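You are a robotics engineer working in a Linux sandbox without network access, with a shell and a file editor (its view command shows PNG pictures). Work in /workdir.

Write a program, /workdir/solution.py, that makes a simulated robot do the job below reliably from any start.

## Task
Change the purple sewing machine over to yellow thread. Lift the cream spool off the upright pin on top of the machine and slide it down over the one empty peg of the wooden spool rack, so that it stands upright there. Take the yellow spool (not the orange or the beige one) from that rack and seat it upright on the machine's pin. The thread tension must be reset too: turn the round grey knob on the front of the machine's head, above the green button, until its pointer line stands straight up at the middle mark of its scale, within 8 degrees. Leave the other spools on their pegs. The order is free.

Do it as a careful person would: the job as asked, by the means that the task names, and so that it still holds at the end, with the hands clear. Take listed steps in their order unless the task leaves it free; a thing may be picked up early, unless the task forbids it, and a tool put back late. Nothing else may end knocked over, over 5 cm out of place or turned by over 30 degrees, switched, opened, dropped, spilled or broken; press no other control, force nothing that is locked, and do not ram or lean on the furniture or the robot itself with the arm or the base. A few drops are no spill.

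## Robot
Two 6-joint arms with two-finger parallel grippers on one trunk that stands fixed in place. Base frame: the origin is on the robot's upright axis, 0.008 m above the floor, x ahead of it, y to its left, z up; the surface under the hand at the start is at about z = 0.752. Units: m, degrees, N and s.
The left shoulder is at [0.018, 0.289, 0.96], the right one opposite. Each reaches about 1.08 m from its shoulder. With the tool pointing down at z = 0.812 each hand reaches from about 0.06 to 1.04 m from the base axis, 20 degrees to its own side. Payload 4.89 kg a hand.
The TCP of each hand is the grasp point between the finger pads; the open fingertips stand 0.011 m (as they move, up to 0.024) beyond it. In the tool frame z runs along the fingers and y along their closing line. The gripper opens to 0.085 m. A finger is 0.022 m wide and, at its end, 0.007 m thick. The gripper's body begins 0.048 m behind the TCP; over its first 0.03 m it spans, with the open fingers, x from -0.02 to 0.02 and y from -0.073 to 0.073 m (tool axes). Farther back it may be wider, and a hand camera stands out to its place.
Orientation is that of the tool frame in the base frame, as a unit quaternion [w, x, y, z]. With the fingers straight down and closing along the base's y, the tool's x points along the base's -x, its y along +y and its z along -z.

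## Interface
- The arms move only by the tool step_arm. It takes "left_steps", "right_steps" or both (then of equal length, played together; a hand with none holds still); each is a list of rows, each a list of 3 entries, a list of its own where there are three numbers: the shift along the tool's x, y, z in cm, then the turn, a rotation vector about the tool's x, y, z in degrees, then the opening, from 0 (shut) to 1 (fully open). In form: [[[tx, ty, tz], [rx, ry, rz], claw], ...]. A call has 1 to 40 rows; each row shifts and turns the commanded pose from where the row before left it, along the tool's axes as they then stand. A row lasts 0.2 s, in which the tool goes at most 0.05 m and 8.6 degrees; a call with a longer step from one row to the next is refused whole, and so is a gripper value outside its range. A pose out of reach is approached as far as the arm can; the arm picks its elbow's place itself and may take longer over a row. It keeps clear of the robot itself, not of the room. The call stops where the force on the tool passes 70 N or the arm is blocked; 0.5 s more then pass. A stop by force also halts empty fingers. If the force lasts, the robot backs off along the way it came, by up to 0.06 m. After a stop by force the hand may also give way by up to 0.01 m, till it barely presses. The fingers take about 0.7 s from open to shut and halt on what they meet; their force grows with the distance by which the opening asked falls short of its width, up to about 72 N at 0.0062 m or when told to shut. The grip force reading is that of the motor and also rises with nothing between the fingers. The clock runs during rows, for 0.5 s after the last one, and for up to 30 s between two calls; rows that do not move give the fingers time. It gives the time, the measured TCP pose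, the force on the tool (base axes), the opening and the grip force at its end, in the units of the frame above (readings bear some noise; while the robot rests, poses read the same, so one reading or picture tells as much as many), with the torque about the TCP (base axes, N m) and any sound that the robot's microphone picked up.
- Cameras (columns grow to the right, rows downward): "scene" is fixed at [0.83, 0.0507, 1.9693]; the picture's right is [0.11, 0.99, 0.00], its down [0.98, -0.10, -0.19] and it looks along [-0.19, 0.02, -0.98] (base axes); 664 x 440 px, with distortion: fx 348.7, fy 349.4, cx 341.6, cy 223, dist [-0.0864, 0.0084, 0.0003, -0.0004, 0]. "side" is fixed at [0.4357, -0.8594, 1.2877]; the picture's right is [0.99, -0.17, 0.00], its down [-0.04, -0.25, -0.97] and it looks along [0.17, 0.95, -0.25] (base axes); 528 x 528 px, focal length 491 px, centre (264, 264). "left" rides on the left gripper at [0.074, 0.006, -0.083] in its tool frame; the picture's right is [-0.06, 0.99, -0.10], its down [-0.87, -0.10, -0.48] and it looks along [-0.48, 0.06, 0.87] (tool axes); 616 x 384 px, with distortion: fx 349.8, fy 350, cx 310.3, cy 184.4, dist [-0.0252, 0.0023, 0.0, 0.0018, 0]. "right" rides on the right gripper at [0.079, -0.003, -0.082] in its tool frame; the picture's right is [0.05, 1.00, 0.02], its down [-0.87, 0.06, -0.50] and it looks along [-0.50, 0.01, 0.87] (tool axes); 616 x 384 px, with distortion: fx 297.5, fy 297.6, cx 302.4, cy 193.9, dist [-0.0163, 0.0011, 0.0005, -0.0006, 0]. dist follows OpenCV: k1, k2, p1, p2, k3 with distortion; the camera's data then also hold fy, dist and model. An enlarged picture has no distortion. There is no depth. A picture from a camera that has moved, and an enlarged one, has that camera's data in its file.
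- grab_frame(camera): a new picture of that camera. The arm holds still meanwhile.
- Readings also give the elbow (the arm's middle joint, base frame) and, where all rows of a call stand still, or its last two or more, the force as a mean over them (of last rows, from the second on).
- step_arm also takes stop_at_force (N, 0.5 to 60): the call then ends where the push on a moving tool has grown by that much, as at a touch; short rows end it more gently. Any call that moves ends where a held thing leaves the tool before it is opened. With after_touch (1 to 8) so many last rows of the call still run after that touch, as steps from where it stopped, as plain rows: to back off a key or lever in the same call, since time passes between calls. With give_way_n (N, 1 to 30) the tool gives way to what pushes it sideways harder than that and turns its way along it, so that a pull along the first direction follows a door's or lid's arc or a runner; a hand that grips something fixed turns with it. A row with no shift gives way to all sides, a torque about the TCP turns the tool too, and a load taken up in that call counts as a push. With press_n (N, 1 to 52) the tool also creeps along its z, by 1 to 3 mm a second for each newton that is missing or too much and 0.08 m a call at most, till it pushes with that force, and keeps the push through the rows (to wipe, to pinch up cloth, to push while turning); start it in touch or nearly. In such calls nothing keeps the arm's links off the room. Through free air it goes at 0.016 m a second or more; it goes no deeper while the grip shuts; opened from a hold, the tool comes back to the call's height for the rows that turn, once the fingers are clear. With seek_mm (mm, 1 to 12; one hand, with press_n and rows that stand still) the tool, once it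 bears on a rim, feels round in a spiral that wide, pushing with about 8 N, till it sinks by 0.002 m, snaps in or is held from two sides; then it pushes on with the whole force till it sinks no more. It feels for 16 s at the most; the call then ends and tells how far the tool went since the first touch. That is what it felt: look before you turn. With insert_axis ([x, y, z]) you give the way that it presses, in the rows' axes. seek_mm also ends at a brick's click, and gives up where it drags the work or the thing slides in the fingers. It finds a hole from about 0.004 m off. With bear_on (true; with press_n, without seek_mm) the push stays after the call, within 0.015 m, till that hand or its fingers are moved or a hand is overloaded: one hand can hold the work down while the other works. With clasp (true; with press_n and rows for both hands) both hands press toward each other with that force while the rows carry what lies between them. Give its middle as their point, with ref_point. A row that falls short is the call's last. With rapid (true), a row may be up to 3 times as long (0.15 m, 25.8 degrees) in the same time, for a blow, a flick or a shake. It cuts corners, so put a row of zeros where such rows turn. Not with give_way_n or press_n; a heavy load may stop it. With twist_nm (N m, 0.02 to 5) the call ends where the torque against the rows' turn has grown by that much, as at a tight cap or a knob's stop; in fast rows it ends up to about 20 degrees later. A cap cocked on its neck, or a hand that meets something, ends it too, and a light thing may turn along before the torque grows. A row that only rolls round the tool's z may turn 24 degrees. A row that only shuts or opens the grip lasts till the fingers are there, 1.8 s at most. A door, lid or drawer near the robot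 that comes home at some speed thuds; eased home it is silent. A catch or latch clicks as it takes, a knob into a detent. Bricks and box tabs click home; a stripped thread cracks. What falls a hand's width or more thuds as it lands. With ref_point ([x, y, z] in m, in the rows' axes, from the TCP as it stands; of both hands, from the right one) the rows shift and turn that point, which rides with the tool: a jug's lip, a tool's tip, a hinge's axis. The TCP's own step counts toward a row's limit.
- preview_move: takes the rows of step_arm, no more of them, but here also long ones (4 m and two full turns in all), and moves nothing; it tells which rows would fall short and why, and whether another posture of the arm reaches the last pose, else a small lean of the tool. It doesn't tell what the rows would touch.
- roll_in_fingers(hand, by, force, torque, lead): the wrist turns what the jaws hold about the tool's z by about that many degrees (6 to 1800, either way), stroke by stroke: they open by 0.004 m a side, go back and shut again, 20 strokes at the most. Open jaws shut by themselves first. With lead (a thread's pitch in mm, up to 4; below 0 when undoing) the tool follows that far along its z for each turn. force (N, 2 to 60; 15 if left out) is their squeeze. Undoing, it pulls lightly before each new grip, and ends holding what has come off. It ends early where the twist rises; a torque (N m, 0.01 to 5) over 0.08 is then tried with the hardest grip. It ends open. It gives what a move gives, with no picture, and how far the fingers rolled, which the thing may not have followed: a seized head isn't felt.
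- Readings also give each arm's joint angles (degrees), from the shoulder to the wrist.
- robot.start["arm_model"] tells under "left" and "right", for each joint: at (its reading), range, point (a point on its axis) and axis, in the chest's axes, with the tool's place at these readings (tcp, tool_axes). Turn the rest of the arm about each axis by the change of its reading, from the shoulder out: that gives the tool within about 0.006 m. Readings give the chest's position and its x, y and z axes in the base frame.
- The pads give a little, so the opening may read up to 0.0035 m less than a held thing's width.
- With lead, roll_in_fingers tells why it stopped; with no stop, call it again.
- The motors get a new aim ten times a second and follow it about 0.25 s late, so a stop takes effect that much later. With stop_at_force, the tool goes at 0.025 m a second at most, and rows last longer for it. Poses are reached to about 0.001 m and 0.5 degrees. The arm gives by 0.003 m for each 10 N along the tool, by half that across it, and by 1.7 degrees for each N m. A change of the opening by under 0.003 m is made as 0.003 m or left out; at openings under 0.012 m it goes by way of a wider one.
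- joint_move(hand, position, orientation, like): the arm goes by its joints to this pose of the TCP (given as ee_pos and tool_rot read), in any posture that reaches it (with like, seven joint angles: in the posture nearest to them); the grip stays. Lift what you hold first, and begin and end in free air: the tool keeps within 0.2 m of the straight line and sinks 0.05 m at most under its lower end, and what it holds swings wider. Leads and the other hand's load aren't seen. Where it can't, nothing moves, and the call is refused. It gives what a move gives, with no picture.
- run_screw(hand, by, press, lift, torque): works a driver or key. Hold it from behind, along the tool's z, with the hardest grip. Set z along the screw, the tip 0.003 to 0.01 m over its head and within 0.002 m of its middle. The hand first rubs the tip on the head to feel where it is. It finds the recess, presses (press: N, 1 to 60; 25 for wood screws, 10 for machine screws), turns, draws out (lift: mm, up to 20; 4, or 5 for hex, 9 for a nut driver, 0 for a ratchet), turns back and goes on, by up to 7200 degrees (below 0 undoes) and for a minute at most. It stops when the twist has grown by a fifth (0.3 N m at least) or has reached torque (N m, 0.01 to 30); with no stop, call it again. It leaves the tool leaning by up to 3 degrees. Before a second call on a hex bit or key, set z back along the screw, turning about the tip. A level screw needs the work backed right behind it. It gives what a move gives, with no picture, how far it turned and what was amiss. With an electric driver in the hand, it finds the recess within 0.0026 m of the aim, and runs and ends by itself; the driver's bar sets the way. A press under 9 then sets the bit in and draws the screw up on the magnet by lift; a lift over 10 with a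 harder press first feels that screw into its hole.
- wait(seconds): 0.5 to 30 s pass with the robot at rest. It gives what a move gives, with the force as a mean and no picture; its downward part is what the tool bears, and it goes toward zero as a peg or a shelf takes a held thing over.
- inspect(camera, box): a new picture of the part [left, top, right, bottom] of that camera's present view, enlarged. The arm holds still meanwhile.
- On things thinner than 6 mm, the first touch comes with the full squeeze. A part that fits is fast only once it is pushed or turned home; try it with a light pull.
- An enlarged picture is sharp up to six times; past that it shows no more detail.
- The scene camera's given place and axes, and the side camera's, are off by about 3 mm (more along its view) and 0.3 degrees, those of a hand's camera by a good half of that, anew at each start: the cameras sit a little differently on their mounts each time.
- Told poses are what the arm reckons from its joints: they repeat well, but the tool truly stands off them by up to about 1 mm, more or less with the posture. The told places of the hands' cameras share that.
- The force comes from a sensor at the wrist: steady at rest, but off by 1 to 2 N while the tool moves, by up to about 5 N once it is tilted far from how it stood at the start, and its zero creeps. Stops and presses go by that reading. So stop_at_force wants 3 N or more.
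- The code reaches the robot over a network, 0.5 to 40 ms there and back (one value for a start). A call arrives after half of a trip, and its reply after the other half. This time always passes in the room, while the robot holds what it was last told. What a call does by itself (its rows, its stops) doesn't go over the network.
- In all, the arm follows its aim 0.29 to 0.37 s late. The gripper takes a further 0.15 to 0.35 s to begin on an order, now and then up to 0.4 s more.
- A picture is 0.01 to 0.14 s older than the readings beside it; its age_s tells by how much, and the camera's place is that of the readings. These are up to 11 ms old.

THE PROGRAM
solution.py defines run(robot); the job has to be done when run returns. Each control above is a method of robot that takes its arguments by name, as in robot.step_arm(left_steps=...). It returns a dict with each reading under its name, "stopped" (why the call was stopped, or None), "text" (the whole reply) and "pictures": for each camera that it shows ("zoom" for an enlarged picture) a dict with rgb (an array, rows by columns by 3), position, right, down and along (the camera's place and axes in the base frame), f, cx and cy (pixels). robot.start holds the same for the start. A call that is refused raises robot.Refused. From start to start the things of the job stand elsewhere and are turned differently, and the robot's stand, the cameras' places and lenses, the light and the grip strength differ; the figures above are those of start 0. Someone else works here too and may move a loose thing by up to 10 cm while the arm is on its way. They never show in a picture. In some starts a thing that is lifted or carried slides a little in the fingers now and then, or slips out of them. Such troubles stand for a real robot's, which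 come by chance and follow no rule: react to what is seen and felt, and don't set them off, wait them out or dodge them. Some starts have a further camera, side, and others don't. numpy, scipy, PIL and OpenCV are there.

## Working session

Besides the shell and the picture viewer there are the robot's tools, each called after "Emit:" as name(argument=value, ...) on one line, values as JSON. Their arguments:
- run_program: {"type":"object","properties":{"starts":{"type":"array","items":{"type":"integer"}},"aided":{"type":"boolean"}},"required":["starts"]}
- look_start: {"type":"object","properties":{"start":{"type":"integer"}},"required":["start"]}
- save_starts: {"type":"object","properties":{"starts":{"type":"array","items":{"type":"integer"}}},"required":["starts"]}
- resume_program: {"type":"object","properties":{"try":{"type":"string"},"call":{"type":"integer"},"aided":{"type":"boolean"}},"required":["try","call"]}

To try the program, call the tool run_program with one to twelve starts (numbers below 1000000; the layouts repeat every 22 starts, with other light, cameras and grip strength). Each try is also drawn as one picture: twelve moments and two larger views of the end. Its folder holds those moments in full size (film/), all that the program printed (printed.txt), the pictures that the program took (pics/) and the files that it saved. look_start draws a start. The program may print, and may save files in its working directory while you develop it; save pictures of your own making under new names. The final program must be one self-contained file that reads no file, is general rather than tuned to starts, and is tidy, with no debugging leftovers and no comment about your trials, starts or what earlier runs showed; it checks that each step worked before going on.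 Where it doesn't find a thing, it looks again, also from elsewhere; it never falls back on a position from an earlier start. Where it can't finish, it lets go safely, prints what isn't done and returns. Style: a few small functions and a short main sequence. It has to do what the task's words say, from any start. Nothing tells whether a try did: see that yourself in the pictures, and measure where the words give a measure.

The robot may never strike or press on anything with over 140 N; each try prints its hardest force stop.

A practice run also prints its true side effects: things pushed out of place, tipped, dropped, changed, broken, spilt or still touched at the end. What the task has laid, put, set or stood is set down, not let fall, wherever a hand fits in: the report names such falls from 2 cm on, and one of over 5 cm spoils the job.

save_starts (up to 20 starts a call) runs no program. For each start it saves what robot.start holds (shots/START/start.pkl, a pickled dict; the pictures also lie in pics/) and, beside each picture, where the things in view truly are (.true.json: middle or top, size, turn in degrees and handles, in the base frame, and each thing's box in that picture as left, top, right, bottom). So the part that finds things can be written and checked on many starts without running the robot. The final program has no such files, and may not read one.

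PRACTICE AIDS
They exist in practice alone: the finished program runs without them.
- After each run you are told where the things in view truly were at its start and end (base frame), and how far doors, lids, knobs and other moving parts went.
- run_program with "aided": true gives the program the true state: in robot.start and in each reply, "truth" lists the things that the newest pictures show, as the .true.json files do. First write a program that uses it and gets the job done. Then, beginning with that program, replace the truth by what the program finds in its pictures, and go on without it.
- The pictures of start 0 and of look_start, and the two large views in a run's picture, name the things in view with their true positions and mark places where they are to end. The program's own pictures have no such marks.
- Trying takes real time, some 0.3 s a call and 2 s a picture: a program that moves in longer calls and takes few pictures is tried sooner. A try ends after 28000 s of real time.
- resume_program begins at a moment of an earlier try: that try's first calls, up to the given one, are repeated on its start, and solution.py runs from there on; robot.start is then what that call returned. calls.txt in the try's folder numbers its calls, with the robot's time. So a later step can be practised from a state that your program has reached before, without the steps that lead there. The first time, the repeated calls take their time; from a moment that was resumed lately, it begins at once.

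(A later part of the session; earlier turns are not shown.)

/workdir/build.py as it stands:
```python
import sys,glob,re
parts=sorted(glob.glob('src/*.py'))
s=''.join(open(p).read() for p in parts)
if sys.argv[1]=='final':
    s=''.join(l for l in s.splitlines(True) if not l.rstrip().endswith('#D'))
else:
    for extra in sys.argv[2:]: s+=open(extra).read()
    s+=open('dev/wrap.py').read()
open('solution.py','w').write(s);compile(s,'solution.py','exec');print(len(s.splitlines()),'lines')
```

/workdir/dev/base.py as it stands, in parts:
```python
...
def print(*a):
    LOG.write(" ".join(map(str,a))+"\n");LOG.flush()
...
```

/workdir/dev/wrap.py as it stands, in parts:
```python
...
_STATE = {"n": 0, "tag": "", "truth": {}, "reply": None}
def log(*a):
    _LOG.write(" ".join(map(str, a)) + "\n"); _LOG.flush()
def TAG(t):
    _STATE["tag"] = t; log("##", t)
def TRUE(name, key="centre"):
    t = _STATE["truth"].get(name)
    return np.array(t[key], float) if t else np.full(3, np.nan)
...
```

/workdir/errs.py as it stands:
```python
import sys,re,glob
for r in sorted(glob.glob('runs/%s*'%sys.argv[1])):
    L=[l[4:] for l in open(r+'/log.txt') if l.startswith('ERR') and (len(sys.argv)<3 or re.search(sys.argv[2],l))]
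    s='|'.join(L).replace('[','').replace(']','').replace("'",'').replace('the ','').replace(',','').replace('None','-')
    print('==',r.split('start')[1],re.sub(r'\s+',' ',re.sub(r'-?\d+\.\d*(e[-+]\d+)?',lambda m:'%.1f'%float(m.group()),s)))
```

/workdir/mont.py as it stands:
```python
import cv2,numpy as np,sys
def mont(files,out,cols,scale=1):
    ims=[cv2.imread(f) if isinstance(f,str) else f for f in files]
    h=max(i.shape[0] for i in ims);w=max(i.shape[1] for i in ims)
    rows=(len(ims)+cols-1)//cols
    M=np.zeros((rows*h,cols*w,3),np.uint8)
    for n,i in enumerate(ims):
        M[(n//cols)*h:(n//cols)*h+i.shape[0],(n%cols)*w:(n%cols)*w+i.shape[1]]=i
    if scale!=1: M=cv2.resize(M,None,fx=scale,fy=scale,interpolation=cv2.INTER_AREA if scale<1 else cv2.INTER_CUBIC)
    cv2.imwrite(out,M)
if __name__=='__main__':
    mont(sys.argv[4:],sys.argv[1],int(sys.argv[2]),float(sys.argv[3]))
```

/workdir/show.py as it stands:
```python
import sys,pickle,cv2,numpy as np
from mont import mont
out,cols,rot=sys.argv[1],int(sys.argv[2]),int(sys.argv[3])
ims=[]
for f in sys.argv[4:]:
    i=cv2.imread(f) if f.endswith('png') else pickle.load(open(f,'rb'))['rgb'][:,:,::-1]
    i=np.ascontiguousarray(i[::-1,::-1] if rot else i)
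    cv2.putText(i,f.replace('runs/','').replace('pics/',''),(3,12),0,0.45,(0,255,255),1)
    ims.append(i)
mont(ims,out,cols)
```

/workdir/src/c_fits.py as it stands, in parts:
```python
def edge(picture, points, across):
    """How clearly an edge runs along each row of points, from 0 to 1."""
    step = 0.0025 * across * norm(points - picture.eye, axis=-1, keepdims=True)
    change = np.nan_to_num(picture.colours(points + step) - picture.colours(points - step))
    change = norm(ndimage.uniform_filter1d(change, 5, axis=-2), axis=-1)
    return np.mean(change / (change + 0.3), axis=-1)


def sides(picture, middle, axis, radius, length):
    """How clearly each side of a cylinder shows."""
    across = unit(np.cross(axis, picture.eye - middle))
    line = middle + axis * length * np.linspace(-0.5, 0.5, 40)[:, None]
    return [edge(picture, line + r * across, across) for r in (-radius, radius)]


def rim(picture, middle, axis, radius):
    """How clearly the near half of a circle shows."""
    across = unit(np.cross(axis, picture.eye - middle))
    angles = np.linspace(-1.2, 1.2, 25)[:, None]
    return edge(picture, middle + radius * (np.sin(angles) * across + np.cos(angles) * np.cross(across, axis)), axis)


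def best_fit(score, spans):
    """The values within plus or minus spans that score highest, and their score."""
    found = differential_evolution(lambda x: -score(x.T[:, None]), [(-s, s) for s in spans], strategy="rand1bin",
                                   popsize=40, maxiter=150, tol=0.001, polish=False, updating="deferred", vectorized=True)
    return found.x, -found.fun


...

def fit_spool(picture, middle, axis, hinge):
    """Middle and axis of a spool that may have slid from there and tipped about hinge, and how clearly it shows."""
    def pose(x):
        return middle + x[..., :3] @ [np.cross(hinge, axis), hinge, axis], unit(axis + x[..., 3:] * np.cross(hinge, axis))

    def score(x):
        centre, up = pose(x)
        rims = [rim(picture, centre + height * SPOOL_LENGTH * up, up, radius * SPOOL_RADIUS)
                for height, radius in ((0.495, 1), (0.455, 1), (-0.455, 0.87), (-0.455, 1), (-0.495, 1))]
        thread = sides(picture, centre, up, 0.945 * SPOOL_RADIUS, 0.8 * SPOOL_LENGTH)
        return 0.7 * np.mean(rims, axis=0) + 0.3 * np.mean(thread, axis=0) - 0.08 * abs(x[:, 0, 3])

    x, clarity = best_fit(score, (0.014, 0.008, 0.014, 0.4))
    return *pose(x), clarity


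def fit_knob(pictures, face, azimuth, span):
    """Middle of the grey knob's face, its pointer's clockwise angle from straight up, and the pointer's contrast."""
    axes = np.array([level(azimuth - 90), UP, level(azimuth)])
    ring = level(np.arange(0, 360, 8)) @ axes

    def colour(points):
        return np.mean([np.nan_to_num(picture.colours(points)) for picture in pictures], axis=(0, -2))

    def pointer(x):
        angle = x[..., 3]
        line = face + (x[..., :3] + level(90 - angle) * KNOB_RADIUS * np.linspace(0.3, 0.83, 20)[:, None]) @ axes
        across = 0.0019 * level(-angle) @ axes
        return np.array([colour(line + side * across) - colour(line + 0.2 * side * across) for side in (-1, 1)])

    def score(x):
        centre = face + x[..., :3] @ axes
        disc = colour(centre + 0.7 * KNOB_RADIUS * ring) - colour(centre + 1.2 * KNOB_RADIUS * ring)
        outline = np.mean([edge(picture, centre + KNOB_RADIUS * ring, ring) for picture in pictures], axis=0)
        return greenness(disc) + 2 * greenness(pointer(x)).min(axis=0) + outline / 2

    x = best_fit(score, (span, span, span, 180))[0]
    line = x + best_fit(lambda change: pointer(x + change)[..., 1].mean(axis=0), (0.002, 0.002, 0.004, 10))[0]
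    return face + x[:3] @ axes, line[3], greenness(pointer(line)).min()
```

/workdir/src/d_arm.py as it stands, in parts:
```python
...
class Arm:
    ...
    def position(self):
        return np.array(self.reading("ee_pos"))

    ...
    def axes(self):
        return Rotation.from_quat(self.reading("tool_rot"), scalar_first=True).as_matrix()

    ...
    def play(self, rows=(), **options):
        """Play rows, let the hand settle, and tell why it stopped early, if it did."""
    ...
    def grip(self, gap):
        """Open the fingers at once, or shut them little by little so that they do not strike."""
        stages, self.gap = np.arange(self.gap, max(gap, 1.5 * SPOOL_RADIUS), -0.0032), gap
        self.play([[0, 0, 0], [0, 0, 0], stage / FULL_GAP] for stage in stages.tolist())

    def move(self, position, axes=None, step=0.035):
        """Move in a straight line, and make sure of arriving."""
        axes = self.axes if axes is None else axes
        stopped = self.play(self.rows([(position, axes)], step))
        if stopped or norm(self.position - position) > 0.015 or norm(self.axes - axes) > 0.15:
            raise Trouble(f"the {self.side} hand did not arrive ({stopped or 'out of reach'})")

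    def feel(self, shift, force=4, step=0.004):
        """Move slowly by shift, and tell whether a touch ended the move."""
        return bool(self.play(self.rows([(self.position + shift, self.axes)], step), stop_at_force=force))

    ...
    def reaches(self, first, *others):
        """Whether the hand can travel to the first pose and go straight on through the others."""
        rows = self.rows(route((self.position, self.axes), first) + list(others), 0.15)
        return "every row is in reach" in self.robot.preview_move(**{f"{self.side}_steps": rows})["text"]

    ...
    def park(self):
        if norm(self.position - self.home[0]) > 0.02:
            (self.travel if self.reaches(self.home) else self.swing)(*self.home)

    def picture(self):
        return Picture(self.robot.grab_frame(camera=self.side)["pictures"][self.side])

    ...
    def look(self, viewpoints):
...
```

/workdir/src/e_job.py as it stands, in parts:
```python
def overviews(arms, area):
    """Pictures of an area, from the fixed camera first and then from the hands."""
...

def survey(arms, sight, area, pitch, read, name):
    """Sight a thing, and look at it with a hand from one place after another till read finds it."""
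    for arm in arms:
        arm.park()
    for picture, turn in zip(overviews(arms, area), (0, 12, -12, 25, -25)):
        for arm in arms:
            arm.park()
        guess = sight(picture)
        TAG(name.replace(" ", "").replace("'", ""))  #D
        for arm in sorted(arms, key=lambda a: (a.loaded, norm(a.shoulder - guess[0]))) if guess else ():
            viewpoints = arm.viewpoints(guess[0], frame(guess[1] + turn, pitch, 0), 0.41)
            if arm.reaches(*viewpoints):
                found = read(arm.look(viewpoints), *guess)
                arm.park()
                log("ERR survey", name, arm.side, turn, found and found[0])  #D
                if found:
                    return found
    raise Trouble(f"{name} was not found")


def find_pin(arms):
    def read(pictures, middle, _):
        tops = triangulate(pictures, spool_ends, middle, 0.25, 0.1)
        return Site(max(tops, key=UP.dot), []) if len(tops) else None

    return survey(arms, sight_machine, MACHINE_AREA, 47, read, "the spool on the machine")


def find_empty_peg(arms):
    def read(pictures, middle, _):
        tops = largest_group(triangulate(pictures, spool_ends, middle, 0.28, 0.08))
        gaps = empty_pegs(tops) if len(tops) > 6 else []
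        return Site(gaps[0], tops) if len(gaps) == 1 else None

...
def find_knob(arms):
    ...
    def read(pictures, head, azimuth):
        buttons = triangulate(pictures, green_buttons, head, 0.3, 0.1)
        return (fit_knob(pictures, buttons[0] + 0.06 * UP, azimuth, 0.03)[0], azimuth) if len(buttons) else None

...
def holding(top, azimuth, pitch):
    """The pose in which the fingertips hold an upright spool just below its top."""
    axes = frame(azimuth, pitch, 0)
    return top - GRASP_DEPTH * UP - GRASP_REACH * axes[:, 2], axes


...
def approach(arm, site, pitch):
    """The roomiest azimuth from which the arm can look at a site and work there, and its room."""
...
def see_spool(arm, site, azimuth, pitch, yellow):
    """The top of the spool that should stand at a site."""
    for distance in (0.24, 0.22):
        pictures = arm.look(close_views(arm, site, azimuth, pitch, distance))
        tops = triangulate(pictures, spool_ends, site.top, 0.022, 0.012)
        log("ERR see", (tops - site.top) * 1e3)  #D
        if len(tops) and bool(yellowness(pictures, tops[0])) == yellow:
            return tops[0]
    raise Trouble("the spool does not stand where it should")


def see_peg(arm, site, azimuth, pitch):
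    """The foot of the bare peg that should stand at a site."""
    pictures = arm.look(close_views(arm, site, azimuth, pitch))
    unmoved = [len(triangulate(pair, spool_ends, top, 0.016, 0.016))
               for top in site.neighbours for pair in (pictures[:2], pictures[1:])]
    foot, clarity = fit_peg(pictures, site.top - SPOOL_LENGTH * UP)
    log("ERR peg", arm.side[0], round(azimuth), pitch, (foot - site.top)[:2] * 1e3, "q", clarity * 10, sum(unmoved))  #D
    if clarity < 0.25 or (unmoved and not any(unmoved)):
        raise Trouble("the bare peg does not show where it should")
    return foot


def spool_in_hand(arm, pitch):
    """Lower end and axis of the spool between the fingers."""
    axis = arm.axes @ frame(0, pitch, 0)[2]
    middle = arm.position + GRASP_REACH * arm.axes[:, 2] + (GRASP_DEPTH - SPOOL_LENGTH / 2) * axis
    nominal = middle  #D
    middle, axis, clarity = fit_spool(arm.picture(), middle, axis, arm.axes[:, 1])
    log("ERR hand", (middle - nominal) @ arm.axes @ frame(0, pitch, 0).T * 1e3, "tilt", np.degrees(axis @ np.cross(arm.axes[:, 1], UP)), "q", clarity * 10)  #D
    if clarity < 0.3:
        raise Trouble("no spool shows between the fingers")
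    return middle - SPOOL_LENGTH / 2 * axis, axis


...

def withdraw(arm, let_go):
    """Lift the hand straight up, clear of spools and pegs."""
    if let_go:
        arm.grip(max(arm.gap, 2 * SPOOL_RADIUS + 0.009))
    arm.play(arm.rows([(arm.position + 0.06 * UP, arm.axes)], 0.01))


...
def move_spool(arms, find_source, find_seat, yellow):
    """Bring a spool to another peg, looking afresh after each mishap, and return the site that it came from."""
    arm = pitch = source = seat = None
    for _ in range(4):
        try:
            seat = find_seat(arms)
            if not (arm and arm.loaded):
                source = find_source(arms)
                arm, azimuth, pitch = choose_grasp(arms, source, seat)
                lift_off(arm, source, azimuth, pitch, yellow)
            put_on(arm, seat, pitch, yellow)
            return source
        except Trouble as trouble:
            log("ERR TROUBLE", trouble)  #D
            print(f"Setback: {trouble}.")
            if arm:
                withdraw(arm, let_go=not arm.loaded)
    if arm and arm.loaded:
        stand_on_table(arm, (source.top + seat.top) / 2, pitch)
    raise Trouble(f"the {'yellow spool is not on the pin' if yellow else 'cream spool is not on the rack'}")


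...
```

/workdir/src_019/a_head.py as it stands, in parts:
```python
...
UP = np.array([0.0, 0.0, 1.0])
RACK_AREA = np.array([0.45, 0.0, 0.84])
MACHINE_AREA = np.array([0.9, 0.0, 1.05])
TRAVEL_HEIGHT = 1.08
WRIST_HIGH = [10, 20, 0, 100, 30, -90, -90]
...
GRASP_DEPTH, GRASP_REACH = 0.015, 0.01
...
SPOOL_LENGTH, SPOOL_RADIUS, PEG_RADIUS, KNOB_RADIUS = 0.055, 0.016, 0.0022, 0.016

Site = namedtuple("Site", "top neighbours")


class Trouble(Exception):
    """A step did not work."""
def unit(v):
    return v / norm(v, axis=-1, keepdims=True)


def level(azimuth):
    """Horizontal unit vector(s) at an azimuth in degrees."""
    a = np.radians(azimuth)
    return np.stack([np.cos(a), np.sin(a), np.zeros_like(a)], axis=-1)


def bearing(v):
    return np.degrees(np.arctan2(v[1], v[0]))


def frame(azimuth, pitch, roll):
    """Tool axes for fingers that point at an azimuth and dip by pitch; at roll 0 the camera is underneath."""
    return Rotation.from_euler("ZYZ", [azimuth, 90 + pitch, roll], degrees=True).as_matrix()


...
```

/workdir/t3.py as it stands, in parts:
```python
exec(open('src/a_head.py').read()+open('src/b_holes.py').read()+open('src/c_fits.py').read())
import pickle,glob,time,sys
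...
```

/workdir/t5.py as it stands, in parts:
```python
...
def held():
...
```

```bash
cd /workdir && cp -r src src_022 && python - <<'E'
def sub(f,a,b,n=1):
    s=open(f).read(); assert s.count(a)==n,(f,a,s.count(a)); open(f,'w').write(s.replace(a,b))
F='src/c_fits.py'
s=open(F).read()
i,j=s.index('def fit_spool'),s.index('def fit_knob')
s=s[:i]+'''def fit_size(pictures, top):
    """Size of the upright spool below top as a share of the usual size, leaving out what pictures cannot resolve."""
    sizes = np.linspace(0.85, 1.15, 100)
    radii, middle = SPOOL_RADIUS * sizes[:, None, None], top - SPOOL_LENGTH / 2 * UP
    ends = [edge(picture, top + radii * CIRCLE, CIRCLE) for picture in pictures]
    threads = [side for picture in pictures for side in sides(picture, middle, UP, 0.945 * radii, 0.7 * SPOOL_LENGTH)]
    size = sizes[np.argmax(np.mean(ends, axis=0) + np.mean(threads, axis=0))]
    return np.clip(1, size - 0.016, size + 0.018)


def fit_spool(picture, middle, axis, hinge, size):
    """Lower end and axis of a spool that may have slid from middle and tipped about hinge, and how clearly it shows."""
    ahead, radius = np.cross(hinge, axis), size * SPOOL_RADIUS

    def pose(x):
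        length = size * SPOOL_LENGTH * (1 + x[..., 4:])
        return middle + x[..., :3] @ [ahead, hinge, axis], unit(axis + x[..., 3:4] * ahead), length

    def score(x):
        centre, up, length = pose(x)
        rims = [rim(picture, centre + height * length * up, up, width * radius)
                for height, width in ((0.495, 1), (0.455, 1), (-0.455, 0.87), (-0.455, 1), (-0.495, 1))]
        thread = sides(picture, centre, up, 0.945 * radius, 0.8 * length)
        return 0.7 * np.mean(rims, axis=0) + 0.3 * np.mean(thread, axis=0) - abs(x[:, 0, 3:]) @ [0.08, 0.3]

    x, clarity = best_fit(score, (0.014, 0.008, 0.014, 0.4, 0.08))
    centre, up, length = pose(x)
    return centre - length / 2 * up, up, clarity


'''+s[j:]
open(F,'w').write(s)
sub(F,'ring = level(np.arange(0, 360, 8)) @ axes','ring = CIRCLE @ axes')
A='src/a_head.py'
sub(A,'RACK_AREA =','CIRCLE = np.array([[np.cos(a), np.sin(a), 0] for a in np.radians(range(0, 360, 8))])\nRACK_AREA =')
sub(A,'"top neighbours")\n','"top neighbours")\nHold = namedtuple("Hold", "pitch size yellow")\n')
J='src/e_job.py'
sub(J,'for picture, turn in zip(overviews(arms, area), (0, 12, -12, 25, -25)):','for picture, turn, distance in zip(overviews(arms, area), (0, 12, -12, 25, -25), (0.41, 0.48, 0.38, 0.45, 0.41)):')
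sub(J,'pitch, 0), 0.41)','pitch, 0), distance)')
sub(J,'middle, 0.25, 0.1)','middle, 0.25, 0.13)')
sub(J,'middle, 0.28, 0.08)','middle, 0.3, 0.12)',2)
sub(J,'head, 0.3, 0.1)','head, 0.3, 0.13)')
sub(J,'''"""The top of the spool that should stand at a site."""''','''"""The top and the size of the spool that should stand at a site."""''')
sub(J,'            return tops[0]\n','            return tops[0], fit_size(pictures, tops[0])\n')
sub(J,'"""The foot of the bare peg that should stand at a site."""','"""A point just above the bare peg that should stand at a site."""')
sub(J,'    return foot\n','    return foot + (SPOOL_LENGTH + HOVER) * UP\n')
sub(A,'TRAVEL_HEIGHT = 1.08','TRAVEL_HEIGHT, HOVER = 1.08, 0.004')
s=open(J).read()
i,j=s.index('def spool_in_hand'),s.index('def withdraw')
s=s[:i]+'''def spool_in_hand(arm, hold):
    """Lower end and axis of the spool between the fingers."""
    axis = arm.axes @ frame(0, hold.pitch, 0)[2]
    middle = arm.position + GRASP_REACH * arm.axes[:, 2] + (GRASP_DEPTH - hold.size * SPOOL_LENGTH / 2) * axis
    nominal = middle - hold.size * SPOOL_LENGTH / 2 * axis  #D
    end, axis, clarity = fit_spool(arm.picture(), middle, axis, arm.axes[:, 1], hold.size)
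    log("ERR hand", (end - nominal) @ arm.axes @ frame(0, hold.pitch, 0).T * 1e3, "tilt", np.degrees(axis @ np.cross(arm.axes[:, 1], UP)), "q", clarity * 10, "s", hold.size * 100)  #D
    if clarity < 0.3 or not arm.loaded:
        raise Trouble("no spool shows between the fingers")
    return end, axis


def lift_off(arm, site, azimuth, pitch, yellow):
    """Take the spool at a site, draw it straight up off its peg, and tell how it is held."""
    TAG("spool")  #D
    top, size = see_spool(arm, site, azimuth, pitch, yellow)
    arm.gap = 2 * size * SPOOL_RADIUS + 0.016
    arm.move(*holding(top + 0.05 * UP, azimuth, pitch))
    if arm.feel(holding(top, azimuth, pitch)[0] - arm.position):
        raise Trouble("the fingers met something on their way down")
    arm.grip(0)
    if arm.loaded:
        arm.move(arm.position + (size * SPOOL_LENGTH + 0.012) * UP, step=0.006)
    if not arm.loaded:
        raise Trouble("the spool is not in the fingers")
    return Hold(pitch, size, yellow)


def line_up(arm, hold, point):
    """Hold the spool upright, however it has slid in the fingers, with its lower end at point."""
    end, axis = spool_in_hand(arm, hold)
    _STATE["off"] = lambda e=(end - arm.position) @ arm.axes: ((arm.position + arm.axes @ e - point) @ frame(bearing(arm.axes[:, 2]), -90, 0))[:2] * 1e3  #D
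    log("ERR Tspool", (end + axis * SPOOL_LENGTH / 2 - TRUE(_STATE["names"][0])) @ frame(bearing(arm.axes[:, 2]), -90, 0) * 1e3, _STATE["truth"].get(_STATE["names"][0], {}).get("tilt"))  #D
    tilt = np.cross(axis, UP)
    for share in (1, 0.6, 0) if norm(tilt) > 0.045 else (0,):
        turn = Rotation.from_rotvec(share * tilt).as_matrix()
        pose = point + turn @ (arm.position - end), turn @ arm.axes
        if share == 0 or arm.reaches(pose):
            return arm.move(*pose)


def slide_on(arm, hold, over):
    """Lower the held spool from a point over a peg, and tell whether it went all the way down."""
    line_up(arm, hold, over)
    above = arm.position
    log("ERR above", _STATE["off"]())  #D

    def left_to_go():
        return arm.position[2] - above[2] + hold.size * SPOOL_LENGTH + HOVER

    arm.feel(-(left_to_go() + 0.014) * UP, step=0.002)
    log("ERR left", left_to_go() * 1e3, _STATE["off"]())  #D
    if left_to_go() > SPOOL_LENGTH / 2:
        arm.play(press_n=6, seek_mm=5, insert_axis=(-UP @ arm.axes).tolist())
        log("ERR seek", left_to_go() * 1e3, _STATE["off"]())  #D
    if 0.005 < left_to_go() < 0.035:
        arm.feel(-(left_to_go() + 0.014) * UP, force=20, step=0.002)
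        log("ERR push", left_to_go() * 1e3)  #D
    if -0.009 < left_to_go() < 0.012:
        return True
    arm.move(above + 0.008 * UP, step=0.01)
    return False


def put_on(arm, site, hold):
    """Seat the held spool at a site, let go, and see that it stands there."""
    azimuth, _ = approach(arm, site, hold.pitch)
    TAG("peg")  #D
    over = see_peg(arm, site, azimuth, hold.pitch)
    _STATE["names"] = ("yellow thread spool", "spool pin") if hold.yellow else ("cream thread spool", "free rack peg")  #D
    log("ERR Tpeg", (over - (SPOOL_LENGTH + HOVER) * UP - TRUE(_STATE["names"][1], "top")) @ frame(azimuth, -90, 0) * 1e3)  #D
    arm.move(*holding(site.top + 0.07 * UP, azimuth, hold.pitch))
    TAG("held")  #D
    if not any(slide_on(arm, hold, over + shift * level(azimuth)) for shift in (0, 0, -0.005, 0.005)):
        raise Trouble("the spool does not go down over the peg")
    withdraw(arm, let_go=True)
    TAG("check")  #D
    see_spool(arm, site, azimuth, hold.pitch, hold.yellow)


'''+s[j:]
open(J,'w').write(s)
sub(J,'arm = pitch = source = seat = None','arm = hold = source = seat = None')
sub(J,'                lift_off(arm, source','                hold = lift_off(arm, source')
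sub(J,'put_on(arm, seat, pitch, yellow)','put_on(arm, seat, hold)')
sub(J,'seat.top) / 2, pitch)','seat.top) / 2, hold.pitch)')
E
cat > dev/f3.py <<'E'


_run0 = run
def run(robot):
    global SPOOL_LENGTH, SPOOL_RADIUS, PEG_RADIUS, KNOB_RADIUS, RACK_AREA, MACHINE_AREA
    k = int(abs(robot.start["left_ee_pos"][0]) * 1e4) % 4
    r, l = ((1.07, 1.07), (0.93, 0.93), (1.03, 0.98), (0.97, 1.02))[k]
    SPOOL_LENGTH *= l; SPOOL_RADIUS *= r; PEG_RADIUS *= r; KNOB_RADIUS *= r
    RACK_AREA = RACK_AREA * [1, 1, l]; MACHINE_AREA = MACHINE_AREA * [1, 1, l]
    print("scale", r, l)
    _run0(robot)
E
python build.py dev dev/f3.py
```

```text
772 lines
```

Emit:
run_program(starts=[4401,4402,4403,4405,4407,4409,4411,2216])

```text
start 4401: the program ran to its end; ended at 231 s after 183 calls; force stops 0; side effects: none; picture: runs/023_start4401/film.png
truly, at the start (base frame, m): cream thread spool middle [0.981, 0.039, 1.024], turned -87.0 degrees; free rack peg top [0.483, 0.159, 0.763], turned -84.0 degrees; yellow thread spool middle [0.589, -0.179, 0.82], turned -38.0 degrees; spool pin top [0.981, 0.039, 0.997], turned -87.0 degrees; tension dial middle [0.912, 0.243, 0.939], turned to -38.0 degrees (shut -40.0, open 40.0)
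truly, at the end (base frame, m): cream thread spool middle [0.483, 0.159, 0.79], turned -75.0 degrees; free rack peg top [0.483, 0.159, 0.763], turned -84.0 degrees; yellow thread spool middle [0.979, 0.04, 1.024], turned 11.0 degrees; spool pin top [0.981, 0.039, 0.997], turned -87.0 degrees; tension dial middle [0.912, 0.243, 0.939], turned to -1.0 degrees (shut -40.0, open 40.0)
truly, parts that move: tension dial turns from -40 (shut) to 40 (open) degrees: -38 at the start, -38 to -1 on the way, -1 at the end; speed control slides from -32 (shut) to 32 (open) mm: 0 at the start, 0 to 0 on the way, 0 at the end; needle button slides from 0 (shut) to 3 (open) mm: -0 at the start, -0 to -0 on the way, -0 at the end; winder spindle turns from 0 (shut) to 360 (open) degrees: 0 at the start, 0 to 0 on the way, 0 at the end; bobbin winder lever turns from 0 (shut) to 35 (open) degrees: 0 at the start, 0 to 0 on the way, 0 at the end; thread take-up slides from -2 (shut) to 36 (open) mm: -0 at the start, -0 to -0 on the way, -0 at the end; hand wheel turns from 0 (shut) to 360 (open) degrees: 0 at the start, 0 to 0 on the way, 0 at the end; reset button slides from 0 (shut) to 3 (open) mm: -0 at the start, -0 to -0 on the way, -0 at the end
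scale 1.03 0.98

start 4402: the program ran to its end; ended at 642 s after 462 calls; force stops 0; side effects: none; picture: runs/023_start4402/film.png
truly, at the start (base frame, m): cream thread spool middle [0.977, -0.012, 1.037], turned -84.0 degrees; free rack peg top [0.471, -0.02, 0.776], turned -81.0 degrees; yellow thread spool middle [0.591, -0.353, 0.833], turned -87.0 degrees; spool pin top [0.977, -0.012, 1.01], turned -84.0 degrees; tension dial middle [0.899, 0.188, 0.952], turned to -38.0 degrees (shut -40.0, open 40.0); orange thread spool middle [0.583, -0.296, 0.833], turned 3.0 degrees; red thread spool middle [0.574, -0.239, 0.833], turned -34.0 degrees; teal thread spool middle [0.538, -0.009, 0.833], turned 178.0 degrees; pink thread spool middle [0.565, -0.181, 0.833], turned -71.0 degrees; brown thread spool middle [0.515, -0.306, 0.803], turned 104.0 degrees; beige thread spool middle [0.506, -0.249, 0.803], turned 67.0 degrees; green thread spool middle [0.524, -0.364, 0.803], turned 141.0 degrees
truly, at the end (base frame, m): cream thread spool middle [0.977, -0.012, 1.037], turned -84.0 degrees; free rack peg top [0.471, -0.02, 0.776], turned -81.0 degrees; yellow thread spool middle [0.591, -0.353, 0.833], turned -87.0 degrees; spool pin top [0.977, -0.012, 1.01], turned -84.0 degrees; tension dial middle [0.899, 0.188, 0.952], turned to -1.0 degrees (shut -40.0, open 40.0); marker cap middle [0.63, 0.629, 0.768], turned -76.0 degrees; green thread spool middle [0.524, -0.364, 0.803], turned 141.0 degrees; fabric marker middle [0.683, 0.643, 0.769], turned -76.0 degrees
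truly, parts that move: tension dial turns from -40 (shut) to 40 (open) degrees: -38 at the start, -38.1 to -1 on the way, -1 at the end; speed control slides from -32 (shut) to 32 (open) mm: 0 at the start, 0 to 0 on the way, 0 at the end; needle button slides from 0 (shut) to 3 (open) mm: -0 at the start, -0 to -0 on the way, -0 at the end; winder spindle turns from 0 (shut) to 360 (open) degrees: 0 at the start, 0 to 0 on the way, 0 at the end; bobbin winder lever turns from 0 (shut) to 35 (open) degrees: 0 at the start, 0 to 0 on the way, 0 at the end; reset button slides from 0 (shut) to 3 (open) mm: -0 at the start, -0 to -0 on the way, -0 at the end; start-stop button slides from 0 (shut) to 3 (open) mm: -0 at the start, -0 to -0 on the way, -0 at the end; needle light button slides from 0 (shut) to 3 (open) mm: -0 at the start, -0 to -0 on the way, -0 at the end
scale 0.93 0.93
Setback: the spool on the machine was not found.
Setback: the spool on the machine was not found.
Setback: the spool on the machine was not found.
Setback: the spool on the machine was not found.
Not done: changing the thread; the cream spool is not on the rack.

start 4403: the program ran to its end; ended at 237 s after 214 calls; force stops 0; side effects: none; picture: runs/023_start4403/film.png
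truly, at the start (base frame, m): cream thread spool middle [0.876, -0.09, 1.027], turned -95.0 degrees; free rack peg top [0.343, -0.036, 0.765], turned -81.0 degrees; yellow thread spool middle [0.463, -0.369, 0.823], turned 7.0 degrees; spool pin top [0.876, -0.09, 1.0], turned -95.0 degrees; tension dial middle [0.837, 0.121, 0.942], turned to -38.0 degrees (shut -40.0, open 40.0); orange thread spool middle [0.454, -0.312, 0.823], turned 3.0 degrees; red thread spool middle [0.446, -0.254, 0.823], turned -34.0 degrees; pink thread spool middle [0.437, -0.197, 0.823], turned -71.0 degrees; bobbin winder lever middle [0.838, -0.282, 1.01], turned to 0.0 degrees (shut 0.0, open 35.0); winder spindle middle [0.845, -0.248, 1.0], turned to 0.0 degrees (shut 0.0, open 360.0); purple thread spool middle [0.428, -0.14, 0.823], turned -108.0 degrees
truly, at the end (base frame, m): cream thread spool middle [0.342, -0.036, 0.793], turned -109.0 degrees; free rack peg top [0.343, -0.036, 0.765], turned -81.0 degrees; yellow thread spool middle [0.875, -0.091, 1.027], turned -43.0 degrees; spool pin top [0.876, -0.09, 1.0], turned -95.0 degrees; tension dial middle [0.837, 0.121, 0.942], turned to -2.4 degrees (shut -40.0, open 40.0); spent reel middle [0.521, -0.589, 0.778], turned -119.0 degrees; spent reel middle [0.512, -0.612, 0.778], turned -119.0 degrees; scrap bowl middle [0.514, -0.6, 0.778], turned -119.0 degrees; marker cap middle [0.656, 0.605, 0.758], turned -87.0 degrees
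truly, parts that move: tension dial turns from -40 (shut) to 40 (open) degrees: -38 at the start, -38 to -2.4 on the way, -2.4 at the end; bobbin winder lever turns from 0 (shut) to 35 (open) degrees: 0 at the start, 0 to 0 on the way, 0 at the end; winder spindle turns from 0 (shut) to 360 (open) degrees: 0 at the start, 0 to 0 on the way, 0 at the end; speed control slides from -32 (shut) to 32 (open) mm: 0 at the start, 0 to 0 on the way, 0 at the end; needle button slides from 0 (shut) to 3 (open) mm: -0 at the start, -0 to -0 on the way, -0 at the end; thread take-up slides from -2 (shut) to 36 (open) mm: -0 at the start, -0 to -0 on the way, -0 at the end; reset button slides from 0 (shut) to 3 (open) mm: -0 at the start, -0 to -0 on the way, -0 at the end; start-stop button slides from 0 (shut) to 3 (open) mm: -0 at the start, -0 to -0 on the way, -0 at the end
scale 1.07 1.07

start 4405: the program ran to its end; ended at 240 s after 194 calls; force stops 0; side effects: none; picture: runs/023_start4405/film.png
truly, at the start (base frame, m): cream thread spool middle [0.953, 0.05, 1.039], turned -90.0 degrees; free rack peg top [0.479, 0.085, 0.778], turned -95.0 degrees; yellow thread spool middle [0.514, -0.268, 0.835], turned 20.0 degrees; spool pin top [0.953, 0.05, 1.012], turned -90.0 degrees; tension dial middle [0.894, 0.257, 0.954], turned to -38.0 degrees (shut -40.0, open 40.0); red thread spool middle [0.525, -0.152, 0.835], turned -48.0 degrees; pink thread spool middle [0.53, -0.095, 0.835], turned -85.0 degrees; orange thread spool middle [0.519, -0.21, 0.835], turned -11.0 degrees; purple thread spool middle [0.536, -0.037, 0.835], turned -122.0 degrees; beige thread spool middle [0.457, -0.146, 0.805], turned 53.0 degrees; black thread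 spool middle [0.462, -0.088, 0.805], turned 16.0 degrees; brown thread spool middle [0.452, -0.204, 0.805], turned 90.0 degrees; blue thread spool middle [0.541, 0.021, 0.835], turned -159.0 degrees; grey thread spool middle [0.468, -0.031, 0.805], turned -21.0 degrees; green thread spool middle [0.446, -0.262, 0.805], turned 127.0 degrees; spool rack middle [0.496, -0.092, 0.807], turned -95.0 degrees
truly, at the end (base frame, m): cream thread spool middle [0.474, 0.086, 0.805], turned -80.0 degrees; free rack peg top [0.474, 0.086, 0.778], turned -95.0 degrees; yellow thread spool middle [0.952, 0.05, 1.039], turned 8.0 degrees; spool pin top [0.953, 0.05, 1.012], turned -90.0 degrees; tension dial middle [0.894, 0.257, 0.954], turned to 0.1 degrees (shut -40.0, open 40.0)
truly, parts that move: tension dial turns from -40 (shut) to 40 (open) degrees: -38 at the start, -38 to 0.1 on the way, 0.1 at the end; needle button slides from 0 (shut) to 3 (open) mm: -0 at the start, -0 to -0 on the way, -0 at the end; speed control slides from -32 (shut) to 32 (open) mm: 0 at the start, 0 to 0 on the way, 0 at the end; thread take-up slides from -2 (shut) to 36 (open) mm: -0 at the start, -0 to -0 on the way, -0 at the end; winder spindle turns from 0 (shut) to 360 (open) degrees: 0 at the start, 0 to 0 on the way, 0 at the end; start-stop button slides from 0 (shut) to 3 (open) mm: -0 at the start, -0 to -0 on the way, -0 at the end; bobbin winder lever turns from 0 (shut) to 35 (open) degrees: 0 at the start, 0 to 0 on the way, 0 at the end; presser foot lever turns from 0 (shut) to 50 (open) degrees: -0 at the start, -0 to -0 on the way, -0 at the end
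scale 1.07 1.07

start 4407: the program ran to its end; ended at 220 s after 195 calls; force stops 0; side effects: none; picture: runs/023_start4407/film.png
truly, at the start (base frame, m): cream thread spool middle [0.964, 0.088, 1.038], turned -86.0 degrees; free rack peg top [0.487, 0.39, 0.776], turned -95.0 degrees; yellow thread spool middle [0.525, 0.037, 0.834], turned 33.0 degrees; spool pin top [0.964, 0.088, 1.011], turned -86.0 degrees; tension dial middle [0.892, 0.29, 0.953], turned to -38.0 degrees (shut -40.0, open 40.0)
truly, at the end (base frame, m): cream thread spool middle [0.488, 0.392, 0.804], turned -67.0 degrees; free rack peg top [0.488, 0.392, 0.776], turned -95.0 degrees; yellow thread spool middle [0.965, 0.088, 1.038], turned 13.0 degrees; spool pin top [0.964, 0.088, 1.011], turned -86.0 degrees; tension dial middle [0.892, 0.29, 0.953], turned to 0.1 degrees (shut -40.0, open 40.0); teal thread spool middle [0.555, 0.386, 0.834], turned 164.0 degrees; blue thread spool middle [0.55, 0.329, 0.834], turned -159.0 degrees; marker cap middle [0.636, 0.739, 0.769], turned -78.0 degrees
truly, parts that move: tension dial turns from -40 (shut) to 40 (open) degrees: -38 at the start, -38 to 0.1 on the way, 0.1 at the end; speed control slides from -32 (shut) to 32 (open) mm: 0 at the start, 0 to 0 on the way, 0 at the end; needle button slides from 0 (shut) to 3 (open) mm: -0 at the start, -0 to -0 on the way, -0 at the end; thread take-up slides from -2 (shut) to 36 (open) mm: -0 at the start, -0 to -0 on the way, -0 at the end; winder spindle turns from 0 (shut) to 360 (open) degrees: 0 at the start, 0 to 0 on the way, 0 at the end; bobbin winder lever turns from 0 (shut) to 35 (open) degrees: 0 at the start, 0 to 0 on the way, 0 at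 the end; start-stop button slides from 0 (shut) to 3 (open) mm: -0 at the start, -0 to -0 on the way, -0 at the end; reset button slides from 0 (shut) to 3 (open) mm: -0 at the start, -0 to -0 on the way, -0 at the end
scale 0.97 1.02

start 4409: the program ran to its end; ended at 226 s after 248 calls; force stops 0; side effects: none; picture: runs/023_start4409/film.png
truly, at the start (base frame, m): cream thread spool middle [0.88, 0.126, 1.042], turned -83.0 degrees; free rack peg top [0.326, 0.389, 0.78], turned -73.0 degrees; yellow thread spool middle [0.495, 0.077, 0.838], turned 128.0 degrees; spool pin top [0.88, 0.126, 1.014], turned -83.0 degrees; tension dial middle [0.798, 0.325, 0.956], turned to -38.0 degrees (shut -40.0, open 40.0)
truly, at the end (base frame, m): cream thread spool middle [0.325, 0.388, 0.808], turned 10.0 degrees; free rack peg top [0.326, 0.389, 0.78], turned -73.0 degrees; yellow thread spool middle [0.88, 0.125, 1.042], turned 105.0 degrees; spool pin top [0.88, 0.126, 1.014], turned -83.0 degrees; tension dial middle [0.798, 0.325, 0.956], turned to -0.5 degrees (shut -40.0, open 40.0); teal thread spool middle [0.39, 0.409, 0.838], turned -174.0 degrees; blue thread spool middle [0.408, 0.354, 0.838], turned -137.0 degrees; marker cap middle [0.521, 0.761, 0.773], turned -75.0 degrees; fabric marker middle [0.574, 0.776, 0.773], turned -75.0 degrees
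truly, parts that move: tension dial turns from -40 (shut) to 40 (open) degrees: -38 at the start, -38 to -0.5 on the way, -0.5 at the end; speed control slides from -32 (shut) to 32 (open) mm: 0 at the start, 0 to 0 on the way, 0 at the end; needle button slides from 0 (shut) to 3 (open) mm: -0 at the start, -0 to -0 on the way, -0 at the end; winder spindle turns from 0 (shut) to 360 (open) degrees: 0 at the start, 0 to 0 on the way, 0 at the end; bobbin winder lever turns from 0 (shut) to 35 (open) degrees: 0 at the start, 0 to 0 on the way, 0 at the end; thread take-up slides from -2 (shut) to 36 (open) mm: -0 at the start, -0 to -0 on the way, -0 at the end; reset button slides from 0 (shut) to 3 (open) mm: -0 at the start, -0 to -0 on the way, -0 at the end; needle light button slides from 0 (shut) to 3 (open) mm: -0 at the start, -0 to -0 on the way, -0 at the end
scale 1.03 0.98

start 4411: the program ran to its end; ended at 217 s after 214 calls; force stops 0; side effects: none; picture: runs/023_start4411/film.png
truly, at the start (base frame, m): cream thread spool middle [1.003, 0.155, 1.036], turned -85.0 degrees; free rack peg top [0.426, 0.303, 0.774], turned -86.0 degrees; yellow thread spool middle [0.518, -0.039, 0.832], turned -48.0 degrees; spool pin top [1.003, 0.155, 1.008], turned -85.0 degrees; tension dial middle [0.928, 0.356, 0.95], turned to -38.0 degrees (shut -40.0, open 40.0); orange thread spool middle [0.514, 0.019, 0.832], turned -2.0 degrees; green thread spool middle [0.451, -0.044, 0.802], turned 136.0 degrees; brown thread spool middle [0.446, 0.014, 0.802], turned 99.0 degrees; red thread spool middle [0.51, 0.076, 0.832], turned -39.0 degrees; beige thread spool middle [0.442, 0.071, 0.802], turned 62.0 degrees
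truly, at the end (base frame, m): cream thread spool middle [0.426, 0.302, 0.802], turned 6.0 degrees; free rack peg top [0.426, 0.303, 0.774], turned -86.0 degrees; yellow thread spool middle [1.003, 0.155, 1.036], turned 15.0 degrees; spool pin top [1.003, 0.155, 1.008], turned -85.0 degrees; tension dial middle [0.928, 0.356, 0.95], turned to -0.6 degrees (shut -40.0, open 40.0)
truly, parts that move: tension dial turns from -40 (shut) to 40 (open) degrees: -38 at the start, -38 to -0.6 on the way, -0.6 at the end; speed control slides from -32 (shut) to 32 (open) mm: 0 at the start, 0 to 0 on the way, 0 at the end; needle button slides from 0 (shut) to 3 (open) mm: -0 at the start, -0 to -0 on the way, -0 at the end; winder spindle turns from 0 (shut) to 360 (open) degrees: 0 at the start, 0 to 0 on the way, 0 at the end; bobbin winder lever turns from 0 (shut) to 35 (open) degrees: 0 at the start, 0 to 0 on the way, 0 at the end; start-stop button slides from 0 (shut) to 3 (open) mm: -0 at the start, -0 to -0 on the way, -0 at the end; thread take-up slides from -2 (shut) to 36 (open) mm: -0 at the start, -0 to -0 on the way, -0 at the end; reset button slides from 0 (shut) to 3 (open) mm: -0 at the start, -0 to -0 on the way, -0 at the end
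scale 1.03 0.98

start 2216: the program ran to its end; ended at 219 s after 216 calls; force stops 0; side effects: none; picture: runs/023_start2216/film.png
truly, at the start (base frame, m): cream thread spool middle [0.852, 0.044, 1.024], turned -89.0 degrees; free rack peg top [0.374, 0.034, 0.762], turned -91.0 degrees; yellow thread spool middle [0.435, -0.315, 0.82], turned 150.0 degrees; spool pin top [0.852, 0.044, 0.996], turned -89.0 degrees; tension dial middle [0.793, 0.25, 0.938], turned to -38.0 degrees (shut -40.0, open 40.0); red thread spool middle [0.437, -0.199, 0.82], turned -44.0 degrees; pink thread spool middle [0.439, -0.141, 0.82], turned -81.0 degrees; orange thread spool middle [0.436, -0.257, 0.82], turned -7.0 degrees; purple thread spool middle [0.44, -0.083, 0.82], turned -118.0 degrees; blue thread spool middle [0.441, -0.025, 0.82], turned -155.0 degrees; beige thread spool middle [0.369, -0.197, 0.79], turned 57.0 degrees; black thread spool middle [0.371, -0.14, 0.79], turned 20.0 degrees
truly, at the end (base frame, m): cream thread spool middle [0.376, 0.035, 0.79], turned -84.0 degrees; free rack peg top [0.375, 0.035, 0.762], turned -91.0 degrees; yellow thread spool middle [0.853, 0.044, 1.024], turned -113.0 degrees; spool pin top [0.852, 0.044, 0.996], turned -89.0 degrees; tension dial middle [0.793, 0.25, 0.938], turned to -0.4 degrees (shut -40.0, open 40.0); spent reel middle [0.638, -0.476, 0.773], turned -64.0 degrees; marker cap middle [0.565, 0.714, 0.755], turned -81.0 degrees; scrap bowl middle [0.628, -0.466, 0.776], turned -64.0 degrees; spent reel middle [0.622, -0.453, 0.773], turned -64.0 degrees
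truly, parts that move: tension dial turns from -40 (shut) to 40 (open) degrees: -38 at the start, -38 to -0.4 on the way, -0.4 at the end; speed control slides from -32 (shut) to 32 (open) mm: 0 at the start, 0 to 0 on the way, 0 at the end; needle button slides from 0 (shut) to 3 (open) mm: -0 at the start, -0 to -0 on the way, -0 at the end; winder spindle turns from 0 (shut) to 360 (open) degrees: 0 at the start, 0 to 0 on the way, 0 at the end; thread take-up slides from -2 (shut) to 36 (open) mm: -0 at the start, -0 to -0 on the way, -0 at the end; bobbin winder lever turns from 0 (shut) to 35 (open) degrees: 0 at the start, 0 to 0 on the way, 0 at the end; hand wheel turns from 0 (shut) to 360 (open) degrees: 0 at the start, 0 to 0 on the way, 0 at the end; reset button slides from 0 (shut) to 3 (open) mm: -0 at the start, -0 to -0 on the way, -0 at the end
scale 0.97 1.02
```

```bash
cd /workdir && python errs.py 023 '^ERR (hand|left|seek|push)' | cut -c1-240; python show.py my/a.png 3 1 $(ls runs/023_start4402/*thespoolonthemachine* | head -6); python -c "
from PIL import Image
i=Image.open('my/a.png');print(i.size);i.thumbnail((1200,1200));i.save('my/a.png')"
```

```text
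== 2216 hand -4.0 1.5 1.9 tilt 1.5 q 5.6 s 101.0 |left 44.2 0.2 -0.5 |seek 4.2 -2.7 1.3 |hand -4.5 -1.9 3.8 tilt -0.1 q 6.9 s 101.0 |left 53.3 -0.3 0.2 |seek 3.2 -2.9 -0.3 
== 4401 hand 0.2 1.0 -2.7 tilt 2.5 q 5.3 s 98.6 |left 2.3 -0.2 -0.4 |hand 0.5 0.9 -4.6 tilt 1.2 q 6.2 s 98.3 |left 50.5 -0.7 -0.5 |seek 0.4 -0.0 0.5 
== 4402 
== 4403 hand 0.2 -1.3 -1.4 tilt 1.9 q 6.2 s 95.3 |left 39.7 -0.3 -0.1 |seek -0.0 1.2 1.0 |hand 1.7 -1.6 0.1 tilt 0.0 q 7.0 s 95.6 |left 50.0 -0.2 0.0 |seek -0.4 0.5 0.3 
== 4405 hand 0.5 1.2 -0.2 tilt -2.1 q 4.5 s 93.8 |left 16.6 -0.8 -0.4 |push 14.9 |hand 0.6 1.2 -0.0 tilt -2.0 q 4.5 s 93.8 |left 38.5 0.3 -0.3 |seek -1.3 -3.8 -0.0 |hand 1.0 1.0 -0.0 tilt -1.1 q 5.5 s 94.4 |left 47.4 -1.0 -0.3 |seek -1.9 2.
== 4407 hand -4.0 4.4 1.2 tilt 1.6 q 5.1 s 101.0 |left 42.1 0.1 0.0 |seek 2.2 -1.8 -0.4 |hand 1.4 4.3 0.8 tilt 0.0 q 6.5 s 101.0 |left 0.1 -0.6 -0.2 
== 4409 hand 0.4 0.2 -3.3 tilt 0.9 q 5.0 s 98.0 |left 1.6 -0.4 -0.3 |hand -0.4 0.1 -1.7 tilt -5.1 q 4.7 s 98.3 |left 2.7 1.7 0.0 
== 4411 hand -1.4 1.7 -1.8 tilt 2.5 q 5.6 s 98.3 |left -1.2 -0.1 -0.5 |hand 1.6 1.7 -3.4 tilt -0.0 q 6.4 s 98.3 |left 33.0 0.7 -0.3 |seek -2.4 1.0 -0.1 
(1848, 768)
```

View /workdir/my/a.png

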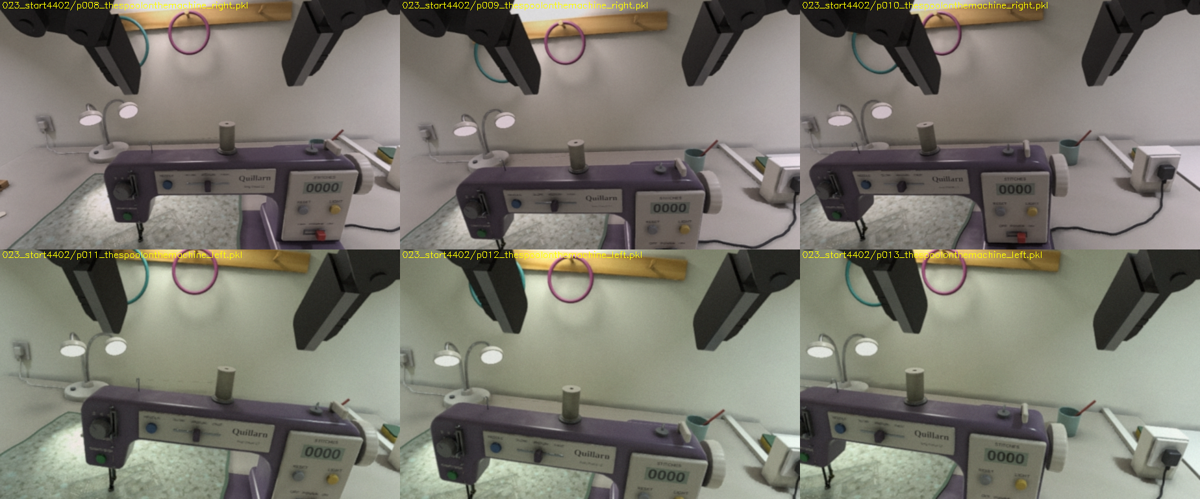

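```bash
cd /workdir && python - <<'E'
J='src/e_job.py'
s=open(J).read()
i,j=s.index('def survey'),s.index('def find_pin')
s=s[:i]+'''def survey(arms, sight, area, pitch, read, name):
    """Sight a thing, and look at it with a hand from one place after another till read finds it."""
    for arm in arms:
        arm.park()
    for picture, turn, rise in zip(overviews(arms, area), (0, 12, -12, 25, -25), (0, 0.06, -0.05, 0.02, 0.04)):
        for arm in arms:
            arm.park()
        guess = sight(picture)
        if not guess:
            continue
        middle, azimuth = guess[0] + rise * UP, guess[1]
        TAG(name.replace(" ", "").replace("'", ""))  #D
        for arm in sorted(arms, key=lambda a: (a.loaded, norm(a.shoulder - middle))):
            viewpoints = arm.viewpoints(middle, frame(azimuth + turn, pitch, 0), 0.41)
            if arm.reaches(*viewpoints):
                found = read(arm.look(viewpoints), middle, azimuth)
                arm.park()
                log("ERR survey", name, arm.side, turn, found and found[0])  #D
                if found:
                    return found
    raise Trouble(f"{name} was not found")


'''+s[j:]
open(J,'w').write(s)
E
sed -i 's/r, l = .*/r, l = (0.93, 0.93)/' dev/f3.py; python build.py dev dev/f3.py; python errs.py 023 '^ERR (survey.*None|knob)' | cut -c1-200 | grep -v 4402
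```

```text
775 lines
== 2216 knob 0.7 -2.2 -0.3 -38.3 q 9.1 |knob 0.3 -2.0 -0.3 -2.7 q 9.5 
== 4401 knob -4.2 -2.5 -1.4 -38.1 q 7.1 |knob -0.1 -3.5 -2.8 -1.9 q 7.7 
== 4403 survey empty peg right 0 - |knob -5.4 1.2 5.2 -35.7 q 8.8 |knob 2.5 -1.4 4.1 -1.8 q 9.2 
== 4405 knob -1.9 -2.5 6.9 -39.3 q 5.1 |knob 1.3 -2.8 6.4 1.1 q 5.8 
== 4407 knob 1.1 -8.9 2.3 -38.8 q 7.9 |knob -0.0 -8.4 2.6 -1.5 q 8.1 
== 4409 survey spool on machine left 0 - |knob -3.6 -3.2 -2.4 -38.2 q 7.1 |knob -1.2 -3.7 -2.5 -1.4 q 6.9 
== 4411 knob 1.5 -2.7 0.1 -37.9 q 7.5 |knob 2.1 -2.7 -0.0 -0.3 q 8.2 
```

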